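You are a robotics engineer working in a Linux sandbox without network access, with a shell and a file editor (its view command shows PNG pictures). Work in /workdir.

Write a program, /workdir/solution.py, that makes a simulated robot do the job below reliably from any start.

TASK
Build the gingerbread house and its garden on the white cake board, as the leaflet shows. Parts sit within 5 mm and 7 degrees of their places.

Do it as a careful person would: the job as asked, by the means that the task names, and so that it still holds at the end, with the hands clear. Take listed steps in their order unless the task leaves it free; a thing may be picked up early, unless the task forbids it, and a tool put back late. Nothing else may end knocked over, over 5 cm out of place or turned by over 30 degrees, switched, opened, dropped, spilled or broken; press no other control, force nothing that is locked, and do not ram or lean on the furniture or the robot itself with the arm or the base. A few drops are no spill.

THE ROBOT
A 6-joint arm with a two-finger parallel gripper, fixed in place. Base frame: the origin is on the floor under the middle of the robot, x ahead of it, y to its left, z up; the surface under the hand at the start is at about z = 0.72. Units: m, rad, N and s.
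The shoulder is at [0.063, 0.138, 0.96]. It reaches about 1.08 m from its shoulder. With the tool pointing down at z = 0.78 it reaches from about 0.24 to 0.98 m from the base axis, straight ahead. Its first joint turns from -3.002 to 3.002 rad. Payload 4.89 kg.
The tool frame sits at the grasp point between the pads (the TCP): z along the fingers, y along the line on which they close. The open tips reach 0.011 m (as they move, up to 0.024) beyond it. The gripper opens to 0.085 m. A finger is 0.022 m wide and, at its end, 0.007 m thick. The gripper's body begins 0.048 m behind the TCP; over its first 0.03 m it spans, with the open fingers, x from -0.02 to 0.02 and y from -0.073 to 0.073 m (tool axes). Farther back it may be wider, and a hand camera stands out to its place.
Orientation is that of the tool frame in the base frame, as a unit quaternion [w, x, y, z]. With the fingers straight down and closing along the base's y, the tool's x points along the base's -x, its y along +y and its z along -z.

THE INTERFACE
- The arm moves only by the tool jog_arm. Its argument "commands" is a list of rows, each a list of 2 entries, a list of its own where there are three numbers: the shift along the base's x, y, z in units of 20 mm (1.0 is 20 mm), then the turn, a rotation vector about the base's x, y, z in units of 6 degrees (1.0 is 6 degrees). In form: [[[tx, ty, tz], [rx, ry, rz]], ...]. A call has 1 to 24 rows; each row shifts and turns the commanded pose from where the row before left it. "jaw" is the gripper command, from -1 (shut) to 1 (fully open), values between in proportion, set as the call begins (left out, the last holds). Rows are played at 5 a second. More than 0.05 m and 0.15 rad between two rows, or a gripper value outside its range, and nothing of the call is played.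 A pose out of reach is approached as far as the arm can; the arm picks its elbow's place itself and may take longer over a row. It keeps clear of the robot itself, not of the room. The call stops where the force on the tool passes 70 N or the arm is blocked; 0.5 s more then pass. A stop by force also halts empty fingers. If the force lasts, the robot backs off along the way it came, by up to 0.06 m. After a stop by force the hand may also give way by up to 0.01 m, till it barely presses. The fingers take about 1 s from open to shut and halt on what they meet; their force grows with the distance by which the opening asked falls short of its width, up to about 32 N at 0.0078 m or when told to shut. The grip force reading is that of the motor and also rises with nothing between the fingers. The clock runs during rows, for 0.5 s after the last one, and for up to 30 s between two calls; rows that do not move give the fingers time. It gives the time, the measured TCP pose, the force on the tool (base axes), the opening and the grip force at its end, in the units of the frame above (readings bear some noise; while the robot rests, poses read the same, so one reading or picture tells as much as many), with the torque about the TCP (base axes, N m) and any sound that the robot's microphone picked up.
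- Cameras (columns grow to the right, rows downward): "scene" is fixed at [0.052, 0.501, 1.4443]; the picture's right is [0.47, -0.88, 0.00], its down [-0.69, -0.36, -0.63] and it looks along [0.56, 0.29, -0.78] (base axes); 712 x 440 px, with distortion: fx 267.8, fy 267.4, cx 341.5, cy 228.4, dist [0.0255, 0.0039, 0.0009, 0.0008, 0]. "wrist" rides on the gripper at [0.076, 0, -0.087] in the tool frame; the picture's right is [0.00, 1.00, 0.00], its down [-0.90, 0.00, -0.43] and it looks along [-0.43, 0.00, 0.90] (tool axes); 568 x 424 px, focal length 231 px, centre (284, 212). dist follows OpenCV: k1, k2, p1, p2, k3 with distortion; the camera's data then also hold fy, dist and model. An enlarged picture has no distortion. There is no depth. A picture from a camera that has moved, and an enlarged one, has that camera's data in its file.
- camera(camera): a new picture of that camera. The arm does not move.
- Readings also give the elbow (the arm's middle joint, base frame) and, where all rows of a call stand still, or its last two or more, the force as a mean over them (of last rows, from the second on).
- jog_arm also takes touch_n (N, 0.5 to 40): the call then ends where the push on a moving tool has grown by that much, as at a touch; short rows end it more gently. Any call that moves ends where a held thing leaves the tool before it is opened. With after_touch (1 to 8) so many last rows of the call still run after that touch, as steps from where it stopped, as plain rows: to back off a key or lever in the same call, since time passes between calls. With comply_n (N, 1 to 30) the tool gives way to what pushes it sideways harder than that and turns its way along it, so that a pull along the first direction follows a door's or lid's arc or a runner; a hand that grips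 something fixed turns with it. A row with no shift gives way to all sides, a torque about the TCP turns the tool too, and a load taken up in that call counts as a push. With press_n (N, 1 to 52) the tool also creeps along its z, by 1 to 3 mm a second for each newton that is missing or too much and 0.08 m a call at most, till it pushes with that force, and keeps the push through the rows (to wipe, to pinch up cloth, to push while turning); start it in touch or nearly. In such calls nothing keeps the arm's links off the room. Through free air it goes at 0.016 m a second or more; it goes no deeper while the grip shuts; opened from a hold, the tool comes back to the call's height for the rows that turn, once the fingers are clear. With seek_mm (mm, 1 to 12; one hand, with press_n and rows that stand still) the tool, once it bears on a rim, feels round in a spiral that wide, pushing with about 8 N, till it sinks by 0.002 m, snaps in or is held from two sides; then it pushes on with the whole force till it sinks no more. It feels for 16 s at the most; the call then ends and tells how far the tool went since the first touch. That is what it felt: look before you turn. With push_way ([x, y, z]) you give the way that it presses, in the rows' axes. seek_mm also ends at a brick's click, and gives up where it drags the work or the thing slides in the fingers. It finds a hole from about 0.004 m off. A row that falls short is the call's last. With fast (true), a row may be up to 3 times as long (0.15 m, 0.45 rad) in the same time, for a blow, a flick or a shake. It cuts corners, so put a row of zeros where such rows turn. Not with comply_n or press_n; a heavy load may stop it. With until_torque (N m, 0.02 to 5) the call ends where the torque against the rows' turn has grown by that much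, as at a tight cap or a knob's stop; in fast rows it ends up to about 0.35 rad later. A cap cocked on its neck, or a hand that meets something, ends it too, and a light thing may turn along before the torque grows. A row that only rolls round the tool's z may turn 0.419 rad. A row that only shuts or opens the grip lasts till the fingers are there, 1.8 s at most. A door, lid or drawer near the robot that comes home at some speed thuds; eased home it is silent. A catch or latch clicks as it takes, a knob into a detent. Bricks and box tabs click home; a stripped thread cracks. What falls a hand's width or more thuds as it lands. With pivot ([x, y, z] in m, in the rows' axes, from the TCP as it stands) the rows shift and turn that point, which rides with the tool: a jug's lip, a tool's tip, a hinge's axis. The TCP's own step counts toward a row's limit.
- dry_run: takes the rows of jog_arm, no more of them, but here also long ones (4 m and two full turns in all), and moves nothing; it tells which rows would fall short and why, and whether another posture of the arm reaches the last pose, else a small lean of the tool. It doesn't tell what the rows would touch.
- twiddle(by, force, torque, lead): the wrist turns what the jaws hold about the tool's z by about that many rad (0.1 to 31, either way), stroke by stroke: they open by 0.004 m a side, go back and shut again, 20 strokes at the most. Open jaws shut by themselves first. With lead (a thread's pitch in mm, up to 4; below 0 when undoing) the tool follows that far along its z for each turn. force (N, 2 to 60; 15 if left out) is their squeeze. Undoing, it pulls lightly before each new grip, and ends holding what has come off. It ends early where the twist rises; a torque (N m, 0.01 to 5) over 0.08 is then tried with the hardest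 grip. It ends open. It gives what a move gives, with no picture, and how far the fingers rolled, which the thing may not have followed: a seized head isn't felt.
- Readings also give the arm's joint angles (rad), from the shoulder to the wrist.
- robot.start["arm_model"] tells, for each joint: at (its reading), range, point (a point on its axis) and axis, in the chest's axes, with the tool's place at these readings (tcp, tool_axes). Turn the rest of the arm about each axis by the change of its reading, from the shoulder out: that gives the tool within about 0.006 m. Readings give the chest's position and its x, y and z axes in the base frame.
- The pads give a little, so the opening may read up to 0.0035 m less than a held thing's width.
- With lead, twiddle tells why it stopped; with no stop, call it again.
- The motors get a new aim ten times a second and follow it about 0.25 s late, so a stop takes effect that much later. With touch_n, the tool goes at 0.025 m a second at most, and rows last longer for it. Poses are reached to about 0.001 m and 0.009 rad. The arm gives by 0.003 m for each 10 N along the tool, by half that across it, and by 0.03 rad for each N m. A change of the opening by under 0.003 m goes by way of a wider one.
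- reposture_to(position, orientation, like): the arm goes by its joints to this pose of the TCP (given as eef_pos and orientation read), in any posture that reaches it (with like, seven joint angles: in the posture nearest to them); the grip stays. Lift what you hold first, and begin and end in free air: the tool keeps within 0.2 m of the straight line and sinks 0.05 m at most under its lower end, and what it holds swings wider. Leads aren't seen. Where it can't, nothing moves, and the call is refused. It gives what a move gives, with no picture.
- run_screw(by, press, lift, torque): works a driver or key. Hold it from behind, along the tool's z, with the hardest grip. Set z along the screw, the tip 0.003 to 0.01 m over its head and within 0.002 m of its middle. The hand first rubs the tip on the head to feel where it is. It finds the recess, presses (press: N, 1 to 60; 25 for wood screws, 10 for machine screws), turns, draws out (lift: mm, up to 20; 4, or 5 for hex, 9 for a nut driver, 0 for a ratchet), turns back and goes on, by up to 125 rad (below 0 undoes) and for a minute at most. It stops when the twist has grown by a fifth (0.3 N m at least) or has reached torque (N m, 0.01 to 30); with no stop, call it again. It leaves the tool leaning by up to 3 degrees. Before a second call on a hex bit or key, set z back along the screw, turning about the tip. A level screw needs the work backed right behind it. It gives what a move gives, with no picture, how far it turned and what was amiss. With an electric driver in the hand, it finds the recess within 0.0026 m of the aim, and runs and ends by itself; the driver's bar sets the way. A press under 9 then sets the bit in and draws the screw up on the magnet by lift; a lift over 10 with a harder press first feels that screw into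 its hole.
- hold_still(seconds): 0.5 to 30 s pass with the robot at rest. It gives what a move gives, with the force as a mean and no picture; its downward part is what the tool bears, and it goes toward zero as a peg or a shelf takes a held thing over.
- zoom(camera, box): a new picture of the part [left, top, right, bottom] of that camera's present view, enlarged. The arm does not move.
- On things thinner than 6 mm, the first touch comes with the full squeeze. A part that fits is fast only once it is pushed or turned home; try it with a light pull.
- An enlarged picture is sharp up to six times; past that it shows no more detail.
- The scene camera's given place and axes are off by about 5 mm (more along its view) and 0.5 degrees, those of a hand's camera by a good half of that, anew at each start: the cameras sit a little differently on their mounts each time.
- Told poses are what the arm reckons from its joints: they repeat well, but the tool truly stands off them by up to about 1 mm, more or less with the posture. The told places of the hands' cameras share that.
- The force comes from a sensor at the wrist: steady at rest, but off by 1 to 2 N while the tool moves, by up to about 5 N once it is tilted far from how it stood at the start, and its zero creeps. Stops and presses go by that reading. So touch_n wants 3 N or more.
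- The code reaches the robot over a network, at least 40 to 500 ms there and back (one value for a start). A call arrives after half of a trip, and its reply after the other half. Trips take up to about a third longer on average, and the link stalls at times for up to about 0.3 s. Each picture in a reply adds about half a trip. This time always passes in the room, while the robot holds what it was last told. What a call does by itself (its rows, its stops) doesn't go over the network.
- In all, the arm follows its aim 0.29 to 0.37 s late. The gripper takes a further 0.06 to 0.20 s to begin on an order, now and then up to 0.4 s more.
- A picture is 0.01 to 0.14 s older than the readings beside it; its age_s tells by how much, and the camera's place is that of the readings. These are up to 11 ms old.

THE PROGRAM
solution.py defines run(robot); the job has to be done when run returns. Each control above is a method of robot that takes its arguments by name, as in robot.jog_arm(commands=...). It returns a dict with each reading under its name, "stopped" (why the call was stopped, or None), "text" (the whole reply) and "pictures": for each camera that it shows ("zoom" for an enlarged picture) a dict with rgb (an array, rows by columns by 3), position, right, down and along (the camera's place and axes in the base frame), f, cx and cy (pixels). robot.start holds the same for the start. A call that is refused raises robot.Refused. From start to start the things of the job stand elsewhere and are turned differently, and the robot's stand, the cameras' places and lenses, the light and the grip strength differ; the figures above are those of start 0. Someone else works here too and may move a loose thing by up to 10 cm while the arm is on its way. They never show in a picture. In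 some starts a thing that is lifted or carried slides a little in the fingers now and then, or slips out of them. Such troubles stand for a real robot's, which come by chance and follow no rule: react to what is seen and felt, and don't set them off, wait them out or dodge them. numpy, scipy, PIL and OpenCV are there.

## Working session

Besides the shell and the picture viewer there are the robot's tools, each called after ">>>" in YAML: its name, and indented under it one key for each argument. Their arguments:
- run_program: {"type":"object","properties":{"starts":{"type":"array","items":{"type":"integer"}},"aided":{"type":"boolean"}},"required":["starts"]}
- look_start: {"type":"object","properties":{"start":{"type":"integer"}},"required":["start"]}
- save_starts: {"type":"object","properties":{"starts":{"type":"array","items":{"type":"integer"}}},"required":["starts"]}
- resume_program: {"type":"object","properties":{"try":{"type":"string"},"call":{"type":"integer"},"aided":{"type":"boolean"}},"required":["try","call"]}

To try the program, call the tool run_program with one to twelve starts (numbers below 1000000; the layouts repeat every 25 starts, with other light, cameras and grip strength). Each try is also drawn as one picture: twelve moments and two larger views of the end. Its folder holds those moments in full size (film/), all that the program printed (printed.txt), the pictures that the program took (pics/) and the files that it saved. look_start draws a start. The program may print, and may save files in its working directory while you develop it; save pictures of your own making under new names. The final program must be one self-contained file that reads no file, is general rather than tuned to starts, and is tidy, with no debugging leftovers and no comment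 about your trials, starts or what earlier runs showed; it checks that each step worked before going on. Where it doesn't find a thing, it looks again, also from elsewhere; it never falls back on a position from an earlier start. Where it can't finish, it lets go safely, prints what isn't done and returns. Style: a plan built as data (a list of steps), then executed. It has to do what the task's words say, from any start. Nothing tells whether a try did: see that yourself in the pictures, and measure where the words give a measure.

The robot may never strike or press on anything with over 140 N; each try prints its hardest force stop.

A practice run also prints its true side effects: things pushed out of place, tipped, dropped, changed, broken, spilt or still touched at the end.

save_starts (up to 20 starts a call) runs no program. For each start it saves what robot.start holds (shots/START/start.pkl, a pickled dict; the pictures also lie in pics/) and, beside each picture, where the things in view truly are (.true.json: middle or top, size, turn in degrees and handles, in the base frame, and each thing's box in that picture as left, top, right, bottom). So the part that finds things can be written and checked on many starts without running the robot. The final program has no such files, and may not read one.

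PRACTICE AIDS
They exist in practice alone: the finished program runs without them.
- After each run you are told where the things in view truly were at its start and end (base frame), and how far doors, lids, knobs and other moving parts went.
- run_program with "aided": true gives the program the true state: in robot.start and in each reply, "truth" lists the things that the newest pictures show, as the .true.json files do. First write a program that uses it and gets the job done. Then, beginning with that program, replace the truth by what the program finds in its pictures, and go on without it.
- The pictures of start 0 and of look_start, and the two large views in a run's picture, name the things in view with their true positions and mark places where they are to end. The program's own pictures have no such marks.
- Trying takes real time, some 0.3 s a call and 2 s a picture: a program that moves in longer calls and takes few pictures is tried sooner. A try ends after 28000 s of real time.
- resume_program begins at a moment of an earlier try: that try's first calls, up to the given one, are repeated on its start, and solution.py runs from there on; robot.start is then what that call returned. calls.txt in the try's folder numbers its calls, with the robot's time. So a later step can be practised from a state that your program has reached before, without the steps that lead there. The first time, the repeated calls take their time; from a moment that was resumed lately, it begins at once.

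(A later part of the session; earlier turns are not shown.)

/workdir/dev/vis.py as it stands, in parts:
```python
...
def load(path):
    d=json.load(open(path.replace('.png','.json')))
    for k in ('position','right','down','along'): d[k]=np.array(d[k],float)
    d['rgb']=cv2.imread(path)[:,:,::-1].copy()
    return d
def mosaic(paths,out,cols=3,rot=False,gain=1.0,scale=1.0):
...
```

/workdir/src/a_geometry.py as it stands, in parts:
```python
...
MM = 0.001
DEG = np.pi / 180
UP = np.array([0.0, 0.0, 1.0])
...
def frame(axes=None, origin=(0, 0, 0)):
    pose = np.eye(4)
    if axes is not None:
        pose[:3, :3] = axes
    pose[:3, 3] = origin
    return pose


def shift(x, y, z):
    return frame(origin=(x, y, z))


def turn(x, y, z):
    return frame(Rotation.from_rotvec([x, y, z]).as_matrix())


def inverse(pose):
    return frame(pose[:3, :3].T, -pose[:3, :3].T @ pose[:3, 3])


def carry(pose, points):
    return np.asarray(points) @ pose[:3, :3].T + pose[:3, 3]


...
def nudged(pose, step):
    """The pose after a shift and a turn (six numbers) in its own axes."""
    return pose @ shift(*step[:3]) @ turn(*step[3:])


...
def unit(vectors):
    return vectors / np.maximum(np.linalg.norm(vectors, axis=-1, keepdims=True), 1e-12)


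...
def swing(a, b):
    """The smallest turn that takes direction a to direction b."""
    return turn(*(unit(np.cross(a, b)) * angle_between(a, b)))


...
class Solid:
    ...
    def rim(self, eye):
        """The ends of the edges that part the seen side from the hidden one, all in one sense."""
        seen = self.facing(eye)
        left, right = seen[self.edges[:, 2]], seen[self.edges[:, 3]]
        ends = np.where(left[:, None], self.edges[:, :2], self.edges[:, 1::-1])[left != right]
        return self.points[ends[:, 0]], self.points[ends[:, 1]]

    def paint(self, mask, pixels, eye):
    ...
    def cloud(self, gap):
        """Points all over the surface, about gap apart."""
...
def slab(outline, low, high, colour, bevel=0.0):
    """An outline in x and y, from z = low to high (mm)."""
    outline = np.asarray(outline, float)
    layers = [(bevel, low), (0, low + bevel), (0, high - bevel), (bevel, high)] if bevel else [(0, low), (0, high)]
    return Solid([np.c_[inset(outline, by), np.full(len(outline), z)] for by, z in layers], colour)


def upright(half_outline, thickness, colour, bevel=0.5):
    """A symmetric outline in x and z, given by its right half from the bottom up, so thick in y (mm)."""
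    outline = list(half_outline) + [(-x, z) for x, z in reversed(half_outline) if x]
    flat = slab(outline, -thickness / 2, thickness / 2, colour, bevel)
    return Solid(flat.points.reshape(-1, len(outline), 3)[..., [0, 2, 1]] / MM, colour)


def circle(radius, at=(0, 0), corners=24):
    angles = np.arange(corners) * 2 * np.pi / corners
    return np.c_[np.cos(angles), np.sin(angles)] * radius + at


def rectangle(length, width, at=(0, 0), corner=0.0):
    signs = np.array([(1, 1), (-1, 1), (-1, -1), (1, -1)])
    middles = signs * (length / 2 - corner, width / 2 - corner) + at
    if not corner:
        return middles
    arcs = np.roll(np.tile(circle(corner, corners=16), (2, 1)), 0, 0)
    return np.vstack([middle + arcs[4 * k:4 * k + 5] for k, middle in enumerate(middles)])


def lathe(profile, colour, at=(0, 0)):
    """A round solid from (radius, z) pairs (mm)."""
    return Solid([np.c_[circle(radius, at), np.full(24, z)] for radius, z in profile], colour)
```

View /workdir/pics/m.png

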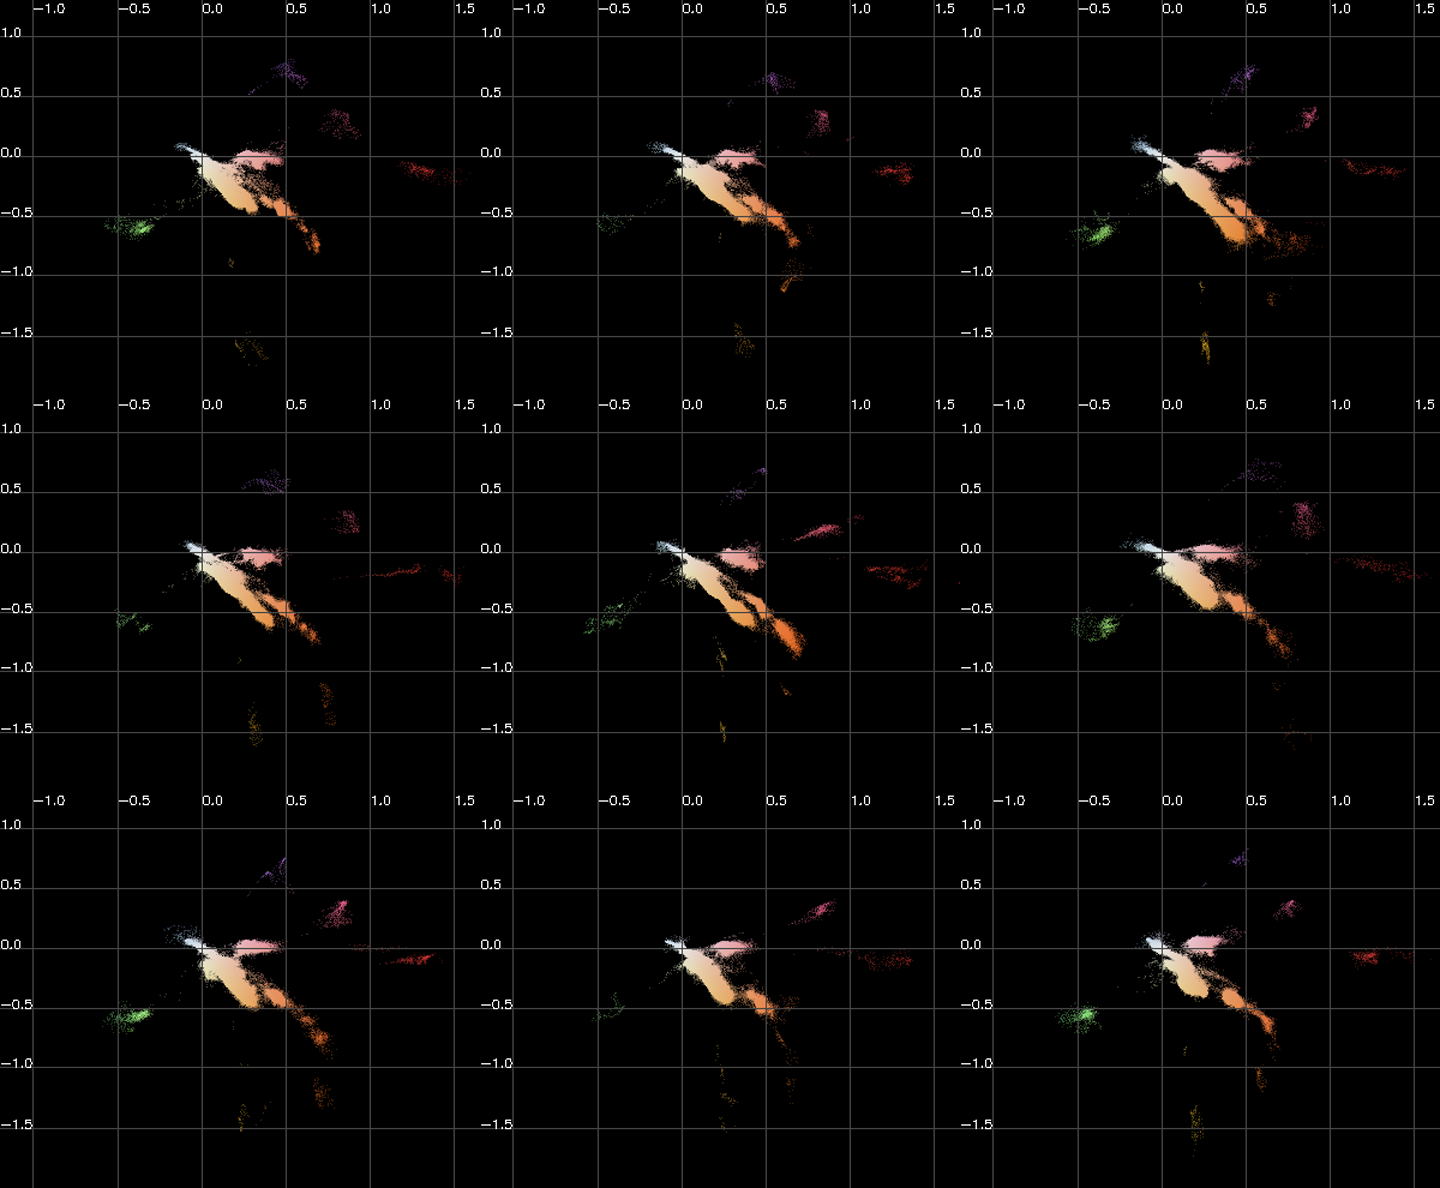

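```bash
cd /workdir; sed -i 's/    arcs = np.roll(np.tile(circle(corner, corners=16), (2, 1)), 0, 0)/    arcs = np.tile(circle(corner, corners=16), (2, 1))/' src/a_geometry.py
cat > src/b_parts.py <<'E'


# ---------------------------------------------------------------- the kit (mm)

BOARD_THICK, TRAY_THICK, RAIL_HIGH = 18 * MM, 9 * MM, 9 * MM
SLOT_DEEP, SLOT_WIDE, WELL_DEEP = 14, 6.65, 5
PITCH = 40 * DEG
RIDGE = 105 - SLOT_DEEP

SLOTS = ([rectangle(100.7, SLOT_WIDE, (0, y)) for y in (-8, 78)]
         + [rectangle(SLOT_WIDE, 70.7, (x, 35)) for x in (-47, 47)]
         + [rectangle(26.7, SLOT_WIDE, (x, -30)) for x in (-106, 106)]
         + [rectangle(60.7, SLOT_WIDE, (x, -92)) for x in (-85, 85)])
HOLES = [circle(2.96, (x, 75), 12) for x in (-112, 112)]
WELLS = [circle(9.77, (x, y), 16) for x in (-22, 22) for y in (-50, -88)]
BOARD_EDGE = rectangle(280, 220, corner=20)
TRAY_EDGE = rectangle(260, 280, corner=16)
RACK_ROWS = (-110, -45, 30, 105)


def rails(length, x, y):
    return [slab(rectangle(length, 6, (x, y + side)), 0, RAIL_HIGH / MM, None) for side in (-6.75, 6.75)]


@dataclass(eq=False)
class Shape:
    """A kind of thing. Its origin is the middle of its underside; boards have theirs on top."""
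    name: str
    solids: list
    flat: bool = False      # a biscuit that stands in a slot
    round: bool = False     # the same all round its z

    def __post_init__(self):
        self.colour = self.solids[0].colour
        self.corners = np.vstack([solid.points for solid in self.solids])
        self.high = self.corners[:, 2].max()
        self.middle = (self.corners.min(0) + self.corners.max(0)) / 2
        self.radius = np.linalg.norm(self.corners - self.middle, axis=1).max()
        self.cloud = np.vstack([solid.cloud(min(2 * MM + self.radius / 60, 5 * MM)) for solid in self.solids])


def biscuit(name, colour, half_outline):
    return Shape(name, [upright(half_outline, 6, colour)], flat=True)


def gumdrop(colour):
    profile = [(8.4, 0), (9, 0.6), (9, 12), (7.9, 15.9), (5, 18.9), (0.5, 20)]
    return Shape(colour + " gumdrop", [lathe(profile, colour)], round=True)


GABLE = biscuit("gable", "brown", [(50, 0), (50, 37.5), (58, 44), (69.6, 57.9), (63.9, 62.9), (58.2, 56.2), (0, 105)])
WALL = biscuit("wall", "brown", [(35, 0), (35, 14), (39, 14), (39, 60)])
FENCE = biscuit("fence", "brown", [(30, 0), (30, 37), (22.5, 44), (15, 37), (7.5, 44), (0, 37)])
FOOT = biscuit("tree foot", "green", [(13, 0), (13, 20), (25, 20), (14, 38), (20, 38), (10, 55), (14, 55),
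                                      (6.5, 67), (3.35, 67), (3.35, 43)])
TIP = biscuit("tree tip", "green", [(0, 29), (3.35, 29), (3.35, 0), (13, 0), (13, 6), (25, 6), (14, 24), (20, 24),
                                    (10, 41), (15, 41), (6, 59), (9, 59), (0, 75)])
ROOF = Shape("roof", [slab(rectangle(74, 120), 0, 6, "brown", 0.6),
                      lathe([(8.5, 6), (8.5, 17.5), (7, 19)], "red")])
CHIMNEY = Shape("chimney", [upright([(0, 14.3), (17, 0), (17, 39)], 22, "brown", 0.3),
                            slab(rectangle(35, 23), 39, 43, "white", 1.0)])
BALL, BALL_AT = 11.5, 60.5
LOLLIPOP = Shape("lollipop", [lathe([(BALL * np.sin(a), BALL_AT - BALL * np.cos(a))
                                     for a in np.linspace(0.2, 3.1, 13)], "pink"),
                              lathe([(2, 0), (2.5, 0.5), (2.5, 49.4)], "white")], round=True)
GUMDROPS = {colour: gumdrop(colour) for colour in ("red", "yellow", "orange", "purple")}

BOARD = Shape("cake board", [slab(BOARD_EDGE, -BOARD_THICK / MM, 0, "white")])
RACK = Shape("cream board", [slab(TRAY_EDGE, -TRAY_THICK / MM, 0, "white")]
             + [rail for y in RACK_ROWS for rail in rails(236, 0, y)])
MAT = Shape("pink board", [slab(TRAY_EDGE, -TRAY_THICK / MM, 0, "mat")] + rails(144, -46, 105)
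            + [lathe([(8.5, 0), (8.5, 16)], None, (x, 105)) for x in (58, 111)])
LEAFLET = Shape("leaflet", [upright([(210, 0), (210, 297)], 4, "white", 0)])
E
cat > src/c_vision.py <<'E'


# ---------------------------------------------------------------- pictures

# Where each material lies in the plane of log(red / green), log(blue / green), with the cake board at 0, 0.
TINTS = {
    "brown": [(0.27, -0.21), (0.62, -0.21), (1.15, -0.6), (1.0, -1.1), (0.66, -0.93)],
    "green": [(-0.1, -0.22), (-0.5, -0.1), (-1.4, -0.6), (-0.8, -1.4), (0.0, -0.8)],
    "red": [(0.72, 0.04), (2.6, 0.35), (2.6, -0.9), (1.2, -0.5), (0.72, -0.22)],
    "pink": [(0.56, 0.07), (1.6, 0.22), (1.6, 0.9), (0.5, 0.33)],
    "purple": [(0.05, 0.3), (0.38, 0.28), (1.3, 1.0), (0.5, 1.7)],
    "orange": [(0.45, -0.82), (0.66, -0.93), (1.2, -1.2), (1.2, -2.6), (0.55, -2.6)],
    "yellow": [(0.0, -0.7), (0.3, -0.75), (0.44, -0.95), (0.54, -2.6), (0.0, -2.6)],
    "mat": [(0.12, 0.14), (0.12, -0.05), (0.35, -0.19), (0.55, -0.15), (0.52, 0.2)],
}
TINT_STEP, TINT_CELLS = 0.01, 600


def tint_table(polygon):
    """How surely a tint is that material's, from 0 to 1."""
    inside = np.zeros((TINT_CELLS, TINT_CELLS), np.uint8)
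    cv2.fillPoly(inside, [np.round(np.array(polygon) / TINT_STEP + TINT_CELLS / 2).astype(np.int32)], 1)
    depth = cv2.distanceTransform(inside, cv2.DIST_L2, 3) - cv2.distanceTransform(1 - inside, cv2.DIST_L2, 3)
    return 0.5 + 0.5 * np.tanh(depth * TINT_STEP / 0.045)


TINT_TABLES = {name: tint_table(polygon) for name, polygon in TINTS.items()}


def tint_of(rgb):
    logs = np.log(np.maximum(rgb, 0) + 3)
    return logs[..., [0, 2]] - logs[..., 1:2]


class Lens:
    """What has been learnt about the hand camera: its true seat and its white."""

    def __init__(self):
        self.seat = np.eye(4)
        self.white = np.array([-0.1, 0.1])

    def likeness(self, rgb, colour):
        cells = np.clip((tint_of(rgb) - self.white) / TINT_STEP + TINT_CELLS / 2 + 0.5, 0, TINT_CELLS - 1).astype(int)
        return TINT_TABLES[colour][cells[..., 1], cells[..., 0]]


class View:
    """One picture of the hand camera."""

    def __init__(self, picture, lens, opening):
        self.lens, self.f, self.centre = lens, picture["f"], np.array([picture["cx"], picture["cy"]])
        axes = np.column_stack([picture[name] for name in ("right", "down", "along")])
        self.told = frame(Rotation.from_matrix(axes).as_matrix(), picture["position"])
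        self.rgb = picture["rgb"].astype(np.float32)
        self.size = np.array(self.rgb.shape[1::-1])
        self.hand = self.hand_mask(opening)
        self.masks = {}

    @property
    def pose(self):
        return self.told @ self.lens.seat

    def pixels(self, seen):
        return self.centre + self.f * seen[..., :2] / np.maximum(seen[..., 2:], 5 * MM)

    def project(self, points):
        return self.pixels(carry(inverse(self.pose), points))

    def scale(self, point):
        """Pixels to the metre at that point."""
        return self.f / max(carry(inverse(self.pose), point)[2], 0.02)

    def on_plane(self, pixels, z):
        rays = np.concatenate([(pixels - self.centre) / self.f, np.ones(np.shape(pixels)[:-1] + (1,))], -1)
        rays, eye = rays @ self.pose[:3, :3].T, self.pose[:3, 3]
        return eye + rays * (z - eye[2]) / np.minimum(rays[..., 2:], -0.02)

    def blank(self):
        return np.zeros(self.rgb.shape[:2], np.uint8)

    def hand_mask(self, opening):
        mask = self.blank()
        balls = gripper_balls(opening)
        seen = carry(inverse(CAMERA @ self.lens.seat), balls[:, :3])
        angles = np.arange(8) * np.pi / 4
        for middle, radius in zip(seen, balls[:, 3] * 1.1 + 0.5 * MM):
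            if middle[2] > radius + 10 * MM:
                side = unit(np.cross(middle, [0, 1, 0]))
                ring = np.outer(np.cos(angles), side) + np.outer(np.sin(angles), unit(np.cross(middle, side)))
                cv2.fillConvexPoly(mask, np.clip(self.pixels(middle + radius * ring), -4000, 4000).astype(np.int32), 1)
        return mask

    def read(self, image, pixels, outside=0):
        """The image's values at a grid of pixel places."""
        places = (pixels - 0.5).astype(np.float32)
        return cv2.remap(image, places[..., 0], places[..., 1], cv2.INTER_LINEAR, borderValue=outside)

    def at(self, mask, pixels, outside=1):
        inside = ((pixels >= 0) & (pixels < self.size)).all(-1)
        cells = np.clip(pixels, 0, self.size - 1).astype(int)
        return np.where(inside, mask[cells[..., 1], cells[..., 0]], outside)

    def shows(self, colour):
        """How surely each pixel has that colour."""
        if colour not in self.masks:
            self.masks[colour] = self.lens.likeness(cv2.GaussianBlur(self.rgb, (0, 0), 1.0), colour) * (1 - self.hand)
        return self.masks[colour]

    def silhouette(self, solids, pose, mask=None):
        mask = self.blank() if mask is None else mask
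        local = inverse(self.pose) @ pose
        for solid in solids:
            seen = carry(local, solid.points)
            if seen[:, 2].min() > 10 * MM:
                solid.paint(mask, self.pixels(seen), inverse(local)[:3, 3])
        return mask


# ---------------------------------------------------------------- fitting shapes to pictures

@dataclass
class Marks:
    """Points of a shape's outline, and where a picture has that outline."""
    view: View
    points: np.ndarray
    normals: np.ndarray
    found: np.ndarray
    weights: np.ndarray

    def errors(self, pose):
        return ((self.view.project(carry(pose, self.points)) - self.found) * self.normals).sum(1)


def spread(view, pose, starts, ends, gap=5.0):
    """Points along edges, a few pixels apart, with their pixels and the edges' normals in the picture."""
    run = view.project(carry(pose, ends)) - view.project(carry(pose, starts))
    length = np.minimum(np.linalg.norm(run, axis=1), 2000)
    counts = np.where(length > 0.7, np.maximum(length // gap, 1), 0).astype(int)
    edge = np.repeat(np.arange(len(counts)), counts)
    share = (np.arange(len(edge)) - (np.cumsum(counts) - counts)[edge] + 0.5) / counts[edge]
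    points = starts[edge] + share[:, None] * (ends - starts)[edge]
    return points, view.project(carry(pose, points)), unit(run[edge][:, ::-1] * [-1, 1])


def find_edges(view, points, pixels, normals, reach, judge):
    """Along each normal, the sharpest step that judge(inside, outside) takes for the one sought."""
    if not len(points):
        return Marks(view, points, normals, pixels, np.zeros(0))
    side = 5
    steps = 0.5 * np.arange(-int(2 * reach) - 2 * side, int(2 * reach) + 2 * side + 1)
    places = pixels[:, None] + normals[:, None] * steps[None, :, None]
    across = normals[:, None, ::-1] * [-1, 1]
    profile = sum(view.read(view.rgb, places + k * across) for k in (-1.0, 0.0, 1.0)) / 3
    smooth = gaussian_filter1d(profile, 1.6, axis=1)
    trust = judge(smooth[:, :-2 * side], smooth[:, 2 * side:])
    slope = np.linalg.norm(gaussian_filter1d(profile, 1.6, axis=1, order=1), axis=2)[:, side:-side]
    steps = steps[side:-side]
    peaks = (slope >= np.roll(slope, 1, 1)) & (slope > np.roll(slope, -1, 1)) & (abs(steps) <= reach)
    contrast = slope / (smooth[:, side:-side].mean(2) + 10)
    score = peaks * trust * np.sqrt(contrast) * (1 - 0.5 * (steps / (reach + side)) ** 2)
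    row, best = np.arange(len(points)), np.clip(score.argmax(1), 1, len(steps) - 2)
    before, top, after = slope[row, best - 1], slope[row, best], slope[row, best + 1]
    place = steps[best] + 0.25 * np.clip((before - after) / np.minimum(before - 2 * top + after, -1e-6), -1, 1)
    weights = (score[row, best] > 0) * trust[row, best] * np.clip(contrast[row, best] / 0.015, 0, 1)
    return Marks(view, points, normals, pixels + normals * place[:, None], weights * (weights > 0.15))


def colour_judge(lens, colour):
    def judge(inside, outside):
        if colour == "white":
            return 1 - np.maximum(lens.likeness(inside, "brown"), lens.likeness(inside, "mat"))
        return np.clip(1.6 * (lens.likeness(inside, colour) - lens.likeness(outside, colour)), 0, 1)
    return judge


def darker_inside(inside, outside):
    return np.clip((np.log((outside.mean(-1) + 5) / (inside.mean(-1) + 5)) - 0.03) / 0.1, 0, 1)


def unhidden(view, hidden, pixels, normals):
    margin = ((pixels > 4) & (pixels < view.size - 4)).all(1)
    return margin & ~np.any([view.at(hidden, pixels + k * normals) for k in (-3, 0, 3)], 0)


def outline_marks(view, solids, pose, reach, hidden, floor=-np.inf):
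    """Marks on the outlines of solids, but for what is hidden or lower than floor."""
    eye, marks = carry(inverse(pose), view.pose[:3, 3]), []
    whole = view.silhouette(solids, pose)
    for solid in solids:
        points, pixels, normals = spread(view, pose, *solid.rim(eye))
        own = view.silhouette([solid], pose) if solid.colour == "red" and len(solids) > 1 else whole
        keep = unhidden(view, hidden, pixels, normals) & (view.at(own, pixels + 2 * normals) == 0)
        keep &= carry(pose, points)[:, 2] > floor
        marks.append(find_edges(view, points[keep], pixels[keep], normals[keep], reach,
                                colour_judge(view.lens, solid.colour)))
    return marks


def board_marks(view, pose, reach, hidden):
    """Marks on the rims of the cake board's slots, holes and wells."""
    rims = [np.c_[rim, np.zeros(len(rim))] * MM for rim in SLOTS + HOLES + WELLS]
    points, pixels, normals = spread(view, pose, np.vstack(rims), np.vstack([np.roll(rim, -1, 0) for rim in rims]))
    keep = unhidden(view, hidden, pixels, normals)
    return [find_edges(view, points[keep], pixels[keep], normals[keep], reach, darker_inside)]


@dataclass
class Fit:
    pose: np.ndarray
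    share: float        # of the outline that should show, how much was found in place
    count: int          # outline points found in place
    doubt: np.ndarray   # what the pictures leave open, as slack is given

    def good(self, share=0.5, count=15):
        return self.share >= share and self.count >= count


def fit(pose, views, marker, slack, reaches, about):
    """Moves a pose till the marks of marker(view, pose, reach in pixels) lie on its outline.

    slack says how far it is likely to be off, in shifts and turns in the axes of about; reaches (m) narrow the search.
    """
    start, step, weight = pose, np.zeros(6), 1 / np.asarray(slack, float) ** 2
    axes, marks, normal = about[:3, :3], [], np.diag(weight)
    scales = {view: view.scale(about[:3, 3]) for view in views}
    for reach in reaches:
        marks = [m for view in views for m in marker(view, pose, float(np.clip(reach * scales[view], 2, 45)))]
        for _ in range(4):
            normal, pull = np.diag(weight), -weight * step
            for m in marks:
                camera, world = m.view.pose, carry(pose, m.points)
                seen = carry(inverse(camera), world)
                slope = np.c_[m.normals, -(m.normals * seen[:, :2]).sum(1) / seen[:, 2]] * m.view.f / seen[:, 2:]
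                slope = slope @ camera[:3, :3].T
                rows = np.c_[slope @ axes, np.cross(world - carry(about, step[:3]), slope) @ axes]
                errors, width = m.errors(pose), max(0.7, reach * scales[m.view] / 3)
                trust = m.weights / (1 + (errors / width) ** 2) ** 2 / (4 + width ** 2)
                normal = normal + rows.T @ (rows * trust[:, None])
                pull = pull - rows.T @ (errors * trust)
            step = step + np.linalg.solve(normal, pull)
            pose = nudged(about, step) @ inverse(about) @ start
    close = [(m.weights > 0) & (abs(m.errors(pose)) < max(1.2, 0.45 * MM * scales[m.view])) for m in marks]
    close = np.concatenate(close + [np.zeros(0, bool)])
    return Fit(pose, close.sum() / max(len(close), 1), int(close.sum()), np.sqrt(np.diag(np.linalg.inv(normal))))


def slack_of(shifts, turns):
    """Six slacks from millimetres and degrees."""
    return np.r_[np.broadcast_to(shifts, 3) * MM, np.broadcast_to(turns, 3) * DEG]


def fit_shape(shape, pose, views, slack, reaches, hidden=None, floor=-np.inf, about=None):
    def marker(view, trial, reach):
        return outline_marks(view, shape.solids, trial, reach, hidden[view] if hidden else view.hand, floor)
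    about = frame(origin=carry(pose, shape.middle)) if about is None else about
    return fit(pose, views, marker, slack, np.array(reaches) * MM, about)


def fit_board(pose, views, slack, reaches, hidden=None):
    def marker(view, trial, reach):
        return board_marks(view, trial, reach, hidden[view] if hidden else view.hand)
    return fit(pose, views, marker, slack, np.array(reaches) * MM, pose)
E
cat > src/b_robot.py <<'E'


# ---------------------------------------------------------------- the robot's shape

CAMERA = frame(Rotation.from_matrix(np.array([[0, -0.9026, -0.4305], [1, 0, 0], [0, -0.4305, 0.9026]])).as_matrix(),
               (0.0765, 0, -0.0866))
WIDE_FOCAL, WIDE_SIZE = 231.1, np.array([568, 424])
POINT_DOWN = frame(np.diag([-1.0, 1.0, -1.0]))
FULL_OPENING = 85 * MM


def tip_reach(opening):
    """How far the fingertips stand beyond the TCP; they swing forward as they shut."""
    return np.sqrt((57.5 * MM) ** 2 - (opening / 2 - 5.5 * MM) ** 2) - 33 * MM


def gripper_balls(opening):
    """Balls (x, y, z, radius in the tool's frame) that fill out the fingers, their links and the palm."""
    half, tip = opening / 2 / MM, tip_reach(opening) / MM
    lever = 0.8 * (1 - opening / FULL_OPENING)
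    pivot, knuckle = (half + 7.7, tip - 44.5), (half + 25.7, tip - 51)
    crank = (30.6 + 31.7 * np.cos(lever - 0.12), -83.5 + 31.7 * np.sin(lever - 0.12))
    links = [((half + 3.75, tip - 3.75), (half + 3.75, tip - 34), 11, 3.75),
             ((half + 10.5, tip - 15), (half + 11, tip - 42), 8, 3.75),
             (pivot, knuckle, 15, 6), (pivot, (13.2, -77.5), 19.5, 6.5), (knuckle, crank, 15, 6),
             (crank, (30.6, -83.5), 15, 7), ((28, -78), (0, -78), 30, 12)]
    balls = []
    for start, end, wide, radius in links:
        for y, z in np.linspace(start, end, int(np.linalg.norm(np.subtract(end, start)) / radius / 1.2) + 2):
            for x in np.linspace(radius - wide, wide - radius, int((wide - radius) / radius / 0.65) + 2):
                balls += [(x, y, z, radius), (x, -y, z, radius)]
    return np.array(balls) * MM
E
cat > dev/lib.py <<'E'
import glob,sys,os
sys.path.insert(0,'/workdir/dev')
_src=''.join(open(p).read() for p in sorted(glob.glob('/workdir/src/*.py')))
open('/workdir/dev/_built.py','w').write(_src)
from _built import *
import vis,json,time
def overlay(view,marks_or_none,pose,solids=None,gain=1.4,z=2):
    im=cv2.resize(np.clip(view.rgb[:,:,::-1]*gain,0,255).astype(np.uint8),None,fx=z,fy=z,interpolation=cv2.INTER_LINEAR)
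    for c in cv2.findContours(view.hand,cv2.RETR_LIST,cv2.CHAIN_APPROX_NONE)[0]: cv2.polylines(im,[c*z],True,(255,128,0),1)
    for m in marks_or_none:
        u=view.project(carry(pose,m.points)); e=m.errors(pose)
        for p,w,ee in zip(u,m.weights,e):
            cv2.circle(im,(int(p[0]*z),int(p[1]*z)),1,(0,255,0) if w>0 and abs(ee)<1.2 else (0,255,255) if w>0 else (0,0,255),-1)
    return im
def show(T): return (T[:3,3]*1e3).round(2).tolist(), np.degrees(Rotation.from_matrix(T[:3,:3]).as_euler('xyz')).round(2).tolist()
E
cat > dev/t1.py <<'E'
from lib import *
lens=Lens(); lens.seat=nudged(np.eye(4),vis.H0); lens.white=np.array([-0.22,0.2])
z=sorted(glob.glob('runs/006_start0/pics/*zoom.png'))
V=[View(vis.load(p),lens,0.085) for p in z]
print(tint_of(V[2].rgb[100:140,60:100].mean((0,1)))); lens.white=tint_of(V[2].rgb[100:140,60:100].mean((0,1)))
t=time.time(); f=fit_board(shift(.481,.476,.738)@turn(0,0,-43*DEG),V[:6],slack_of(3,1),(3,1,.4)); print(show(f.pose),f.share,f.count,f.doubt*1e3,time.time()-t)
ims=[]
def at(x,y,z,yaw): return shift(x,y,z)@turn(0,0,yaw*DEG)
L=[(FENCE,at(.13,.615,.729,-45)),(WALL,at(.172,.665,.729,-45)),(GABLE,at(.235,.709,.729,-45)),(FOOT,at(.333,.609,.729,-45)),(TIP,at(.672,.365,.729,-45)),
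(ROOF,at(.622,.259,.729,-45)),(LOLLIPOP,None),(CHIMNEY,at(.879,.298,.72,143)),None,(GUMDROPS['red'],at(.959,.139,.72,0))]
for k,e in enumerate(L):
    if e is None: continue
    sh,T=e; vs=V[18+2*k:20+2*k]
    if T is None:
        a=vs[1].on_plane(np.array([568-(2097-1704),424-263.]),0.7315); b=vs[1].on_plane(np.array([568-(1824-1704),424-138.]),0.7225)
        T=shift(*a)@swing(UP,a-b)@shift(0,0,-0.0605)
    t=time.time(); f=fit_shape(sh,T,vs,slack_of(3,3),(3,1.5,.7,.4),floor=0.741 if sh.flat else -1)
    print(sh.name,show(f.pose),round(f.share,2),f.count,(f.doubt*1e3).round(2),round(time.time()-t,2))
    ims.append(overlay(vs[0],outline_marks(vs[0],sh.solids,f.pose,5,vs[0].hand,0.741 if sh.flat else -1),f.pose))
vis.mosaic(ims,'pics/m.png',3,True,scale=0.6)
E
python3 dev/t1.py
```

```text
[-0.1690855   0.14159393]
([481.12, 475.91, 737.98], [0.02, 0.01, -42.56]) 0.9778972520908005 1637 [0.02809723 0.02966225 0.06892484 1.33763429 1.41039434 0.3139967 ] 0.04584360122680664
fence ([130.9, 616.1, 729.07], [0.64, 0.14, -44.99]) 0.99 189 [ 0.24  0.24  0.18 14.16 14.01  4.85] 0.01
wall ([173.85, 665.81, 729.94], [1.46, 0.31, -44.89]) 0.91 258 [0.15 0.17 0.12 6.06 6.19 2.67] 0.01
gable ([236.12, 709.22, 728.81], [0.57, -0.25, -45.05]) 0.69 213 [0.14 0.13 0.25 3.85 3.7  2.35] 0.01
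tree foot ([334.52, 610.2, 728.92], [0.69, 0.18, -45.51]) 0.75 199 [0.16 0.16 0.31 5.3  5.22 7.14] 0.01
tree tip ([672.7, 364.99, 728.8], [0.08, 0.05, -44.52]) 0.98 174 [ 0.13  0.13  0.23  4.02  3.86 10.84] 0.01
roof ([622.95, 259.35, 728.94], [-0.14, 0.27, -44.76]) 0.93 470 [0.07 0.06 0.15 2.99 3.36 1.35] 0.02
lollipop ([848.11, 390.36, 722.88], [81.85, -15.68, -14.33]) 0.81 263 [ 0.11  0.11  0.16 14.42 45.93  7.68] 0.02
chimney ([879.82, 297.9, 720.5], [0.03, 1.28, 142.95]) 0.85 293 [0.08 0.04 0.15 2.85 3.36 3.97] 0.02
red gumdrop ([959.74, 139.12, 720.21], [0.65, -2.36, 0.04]) 0.95 122 [ 0.46  0.13  0.65 16.88 28.13 45.28] 0.01
```

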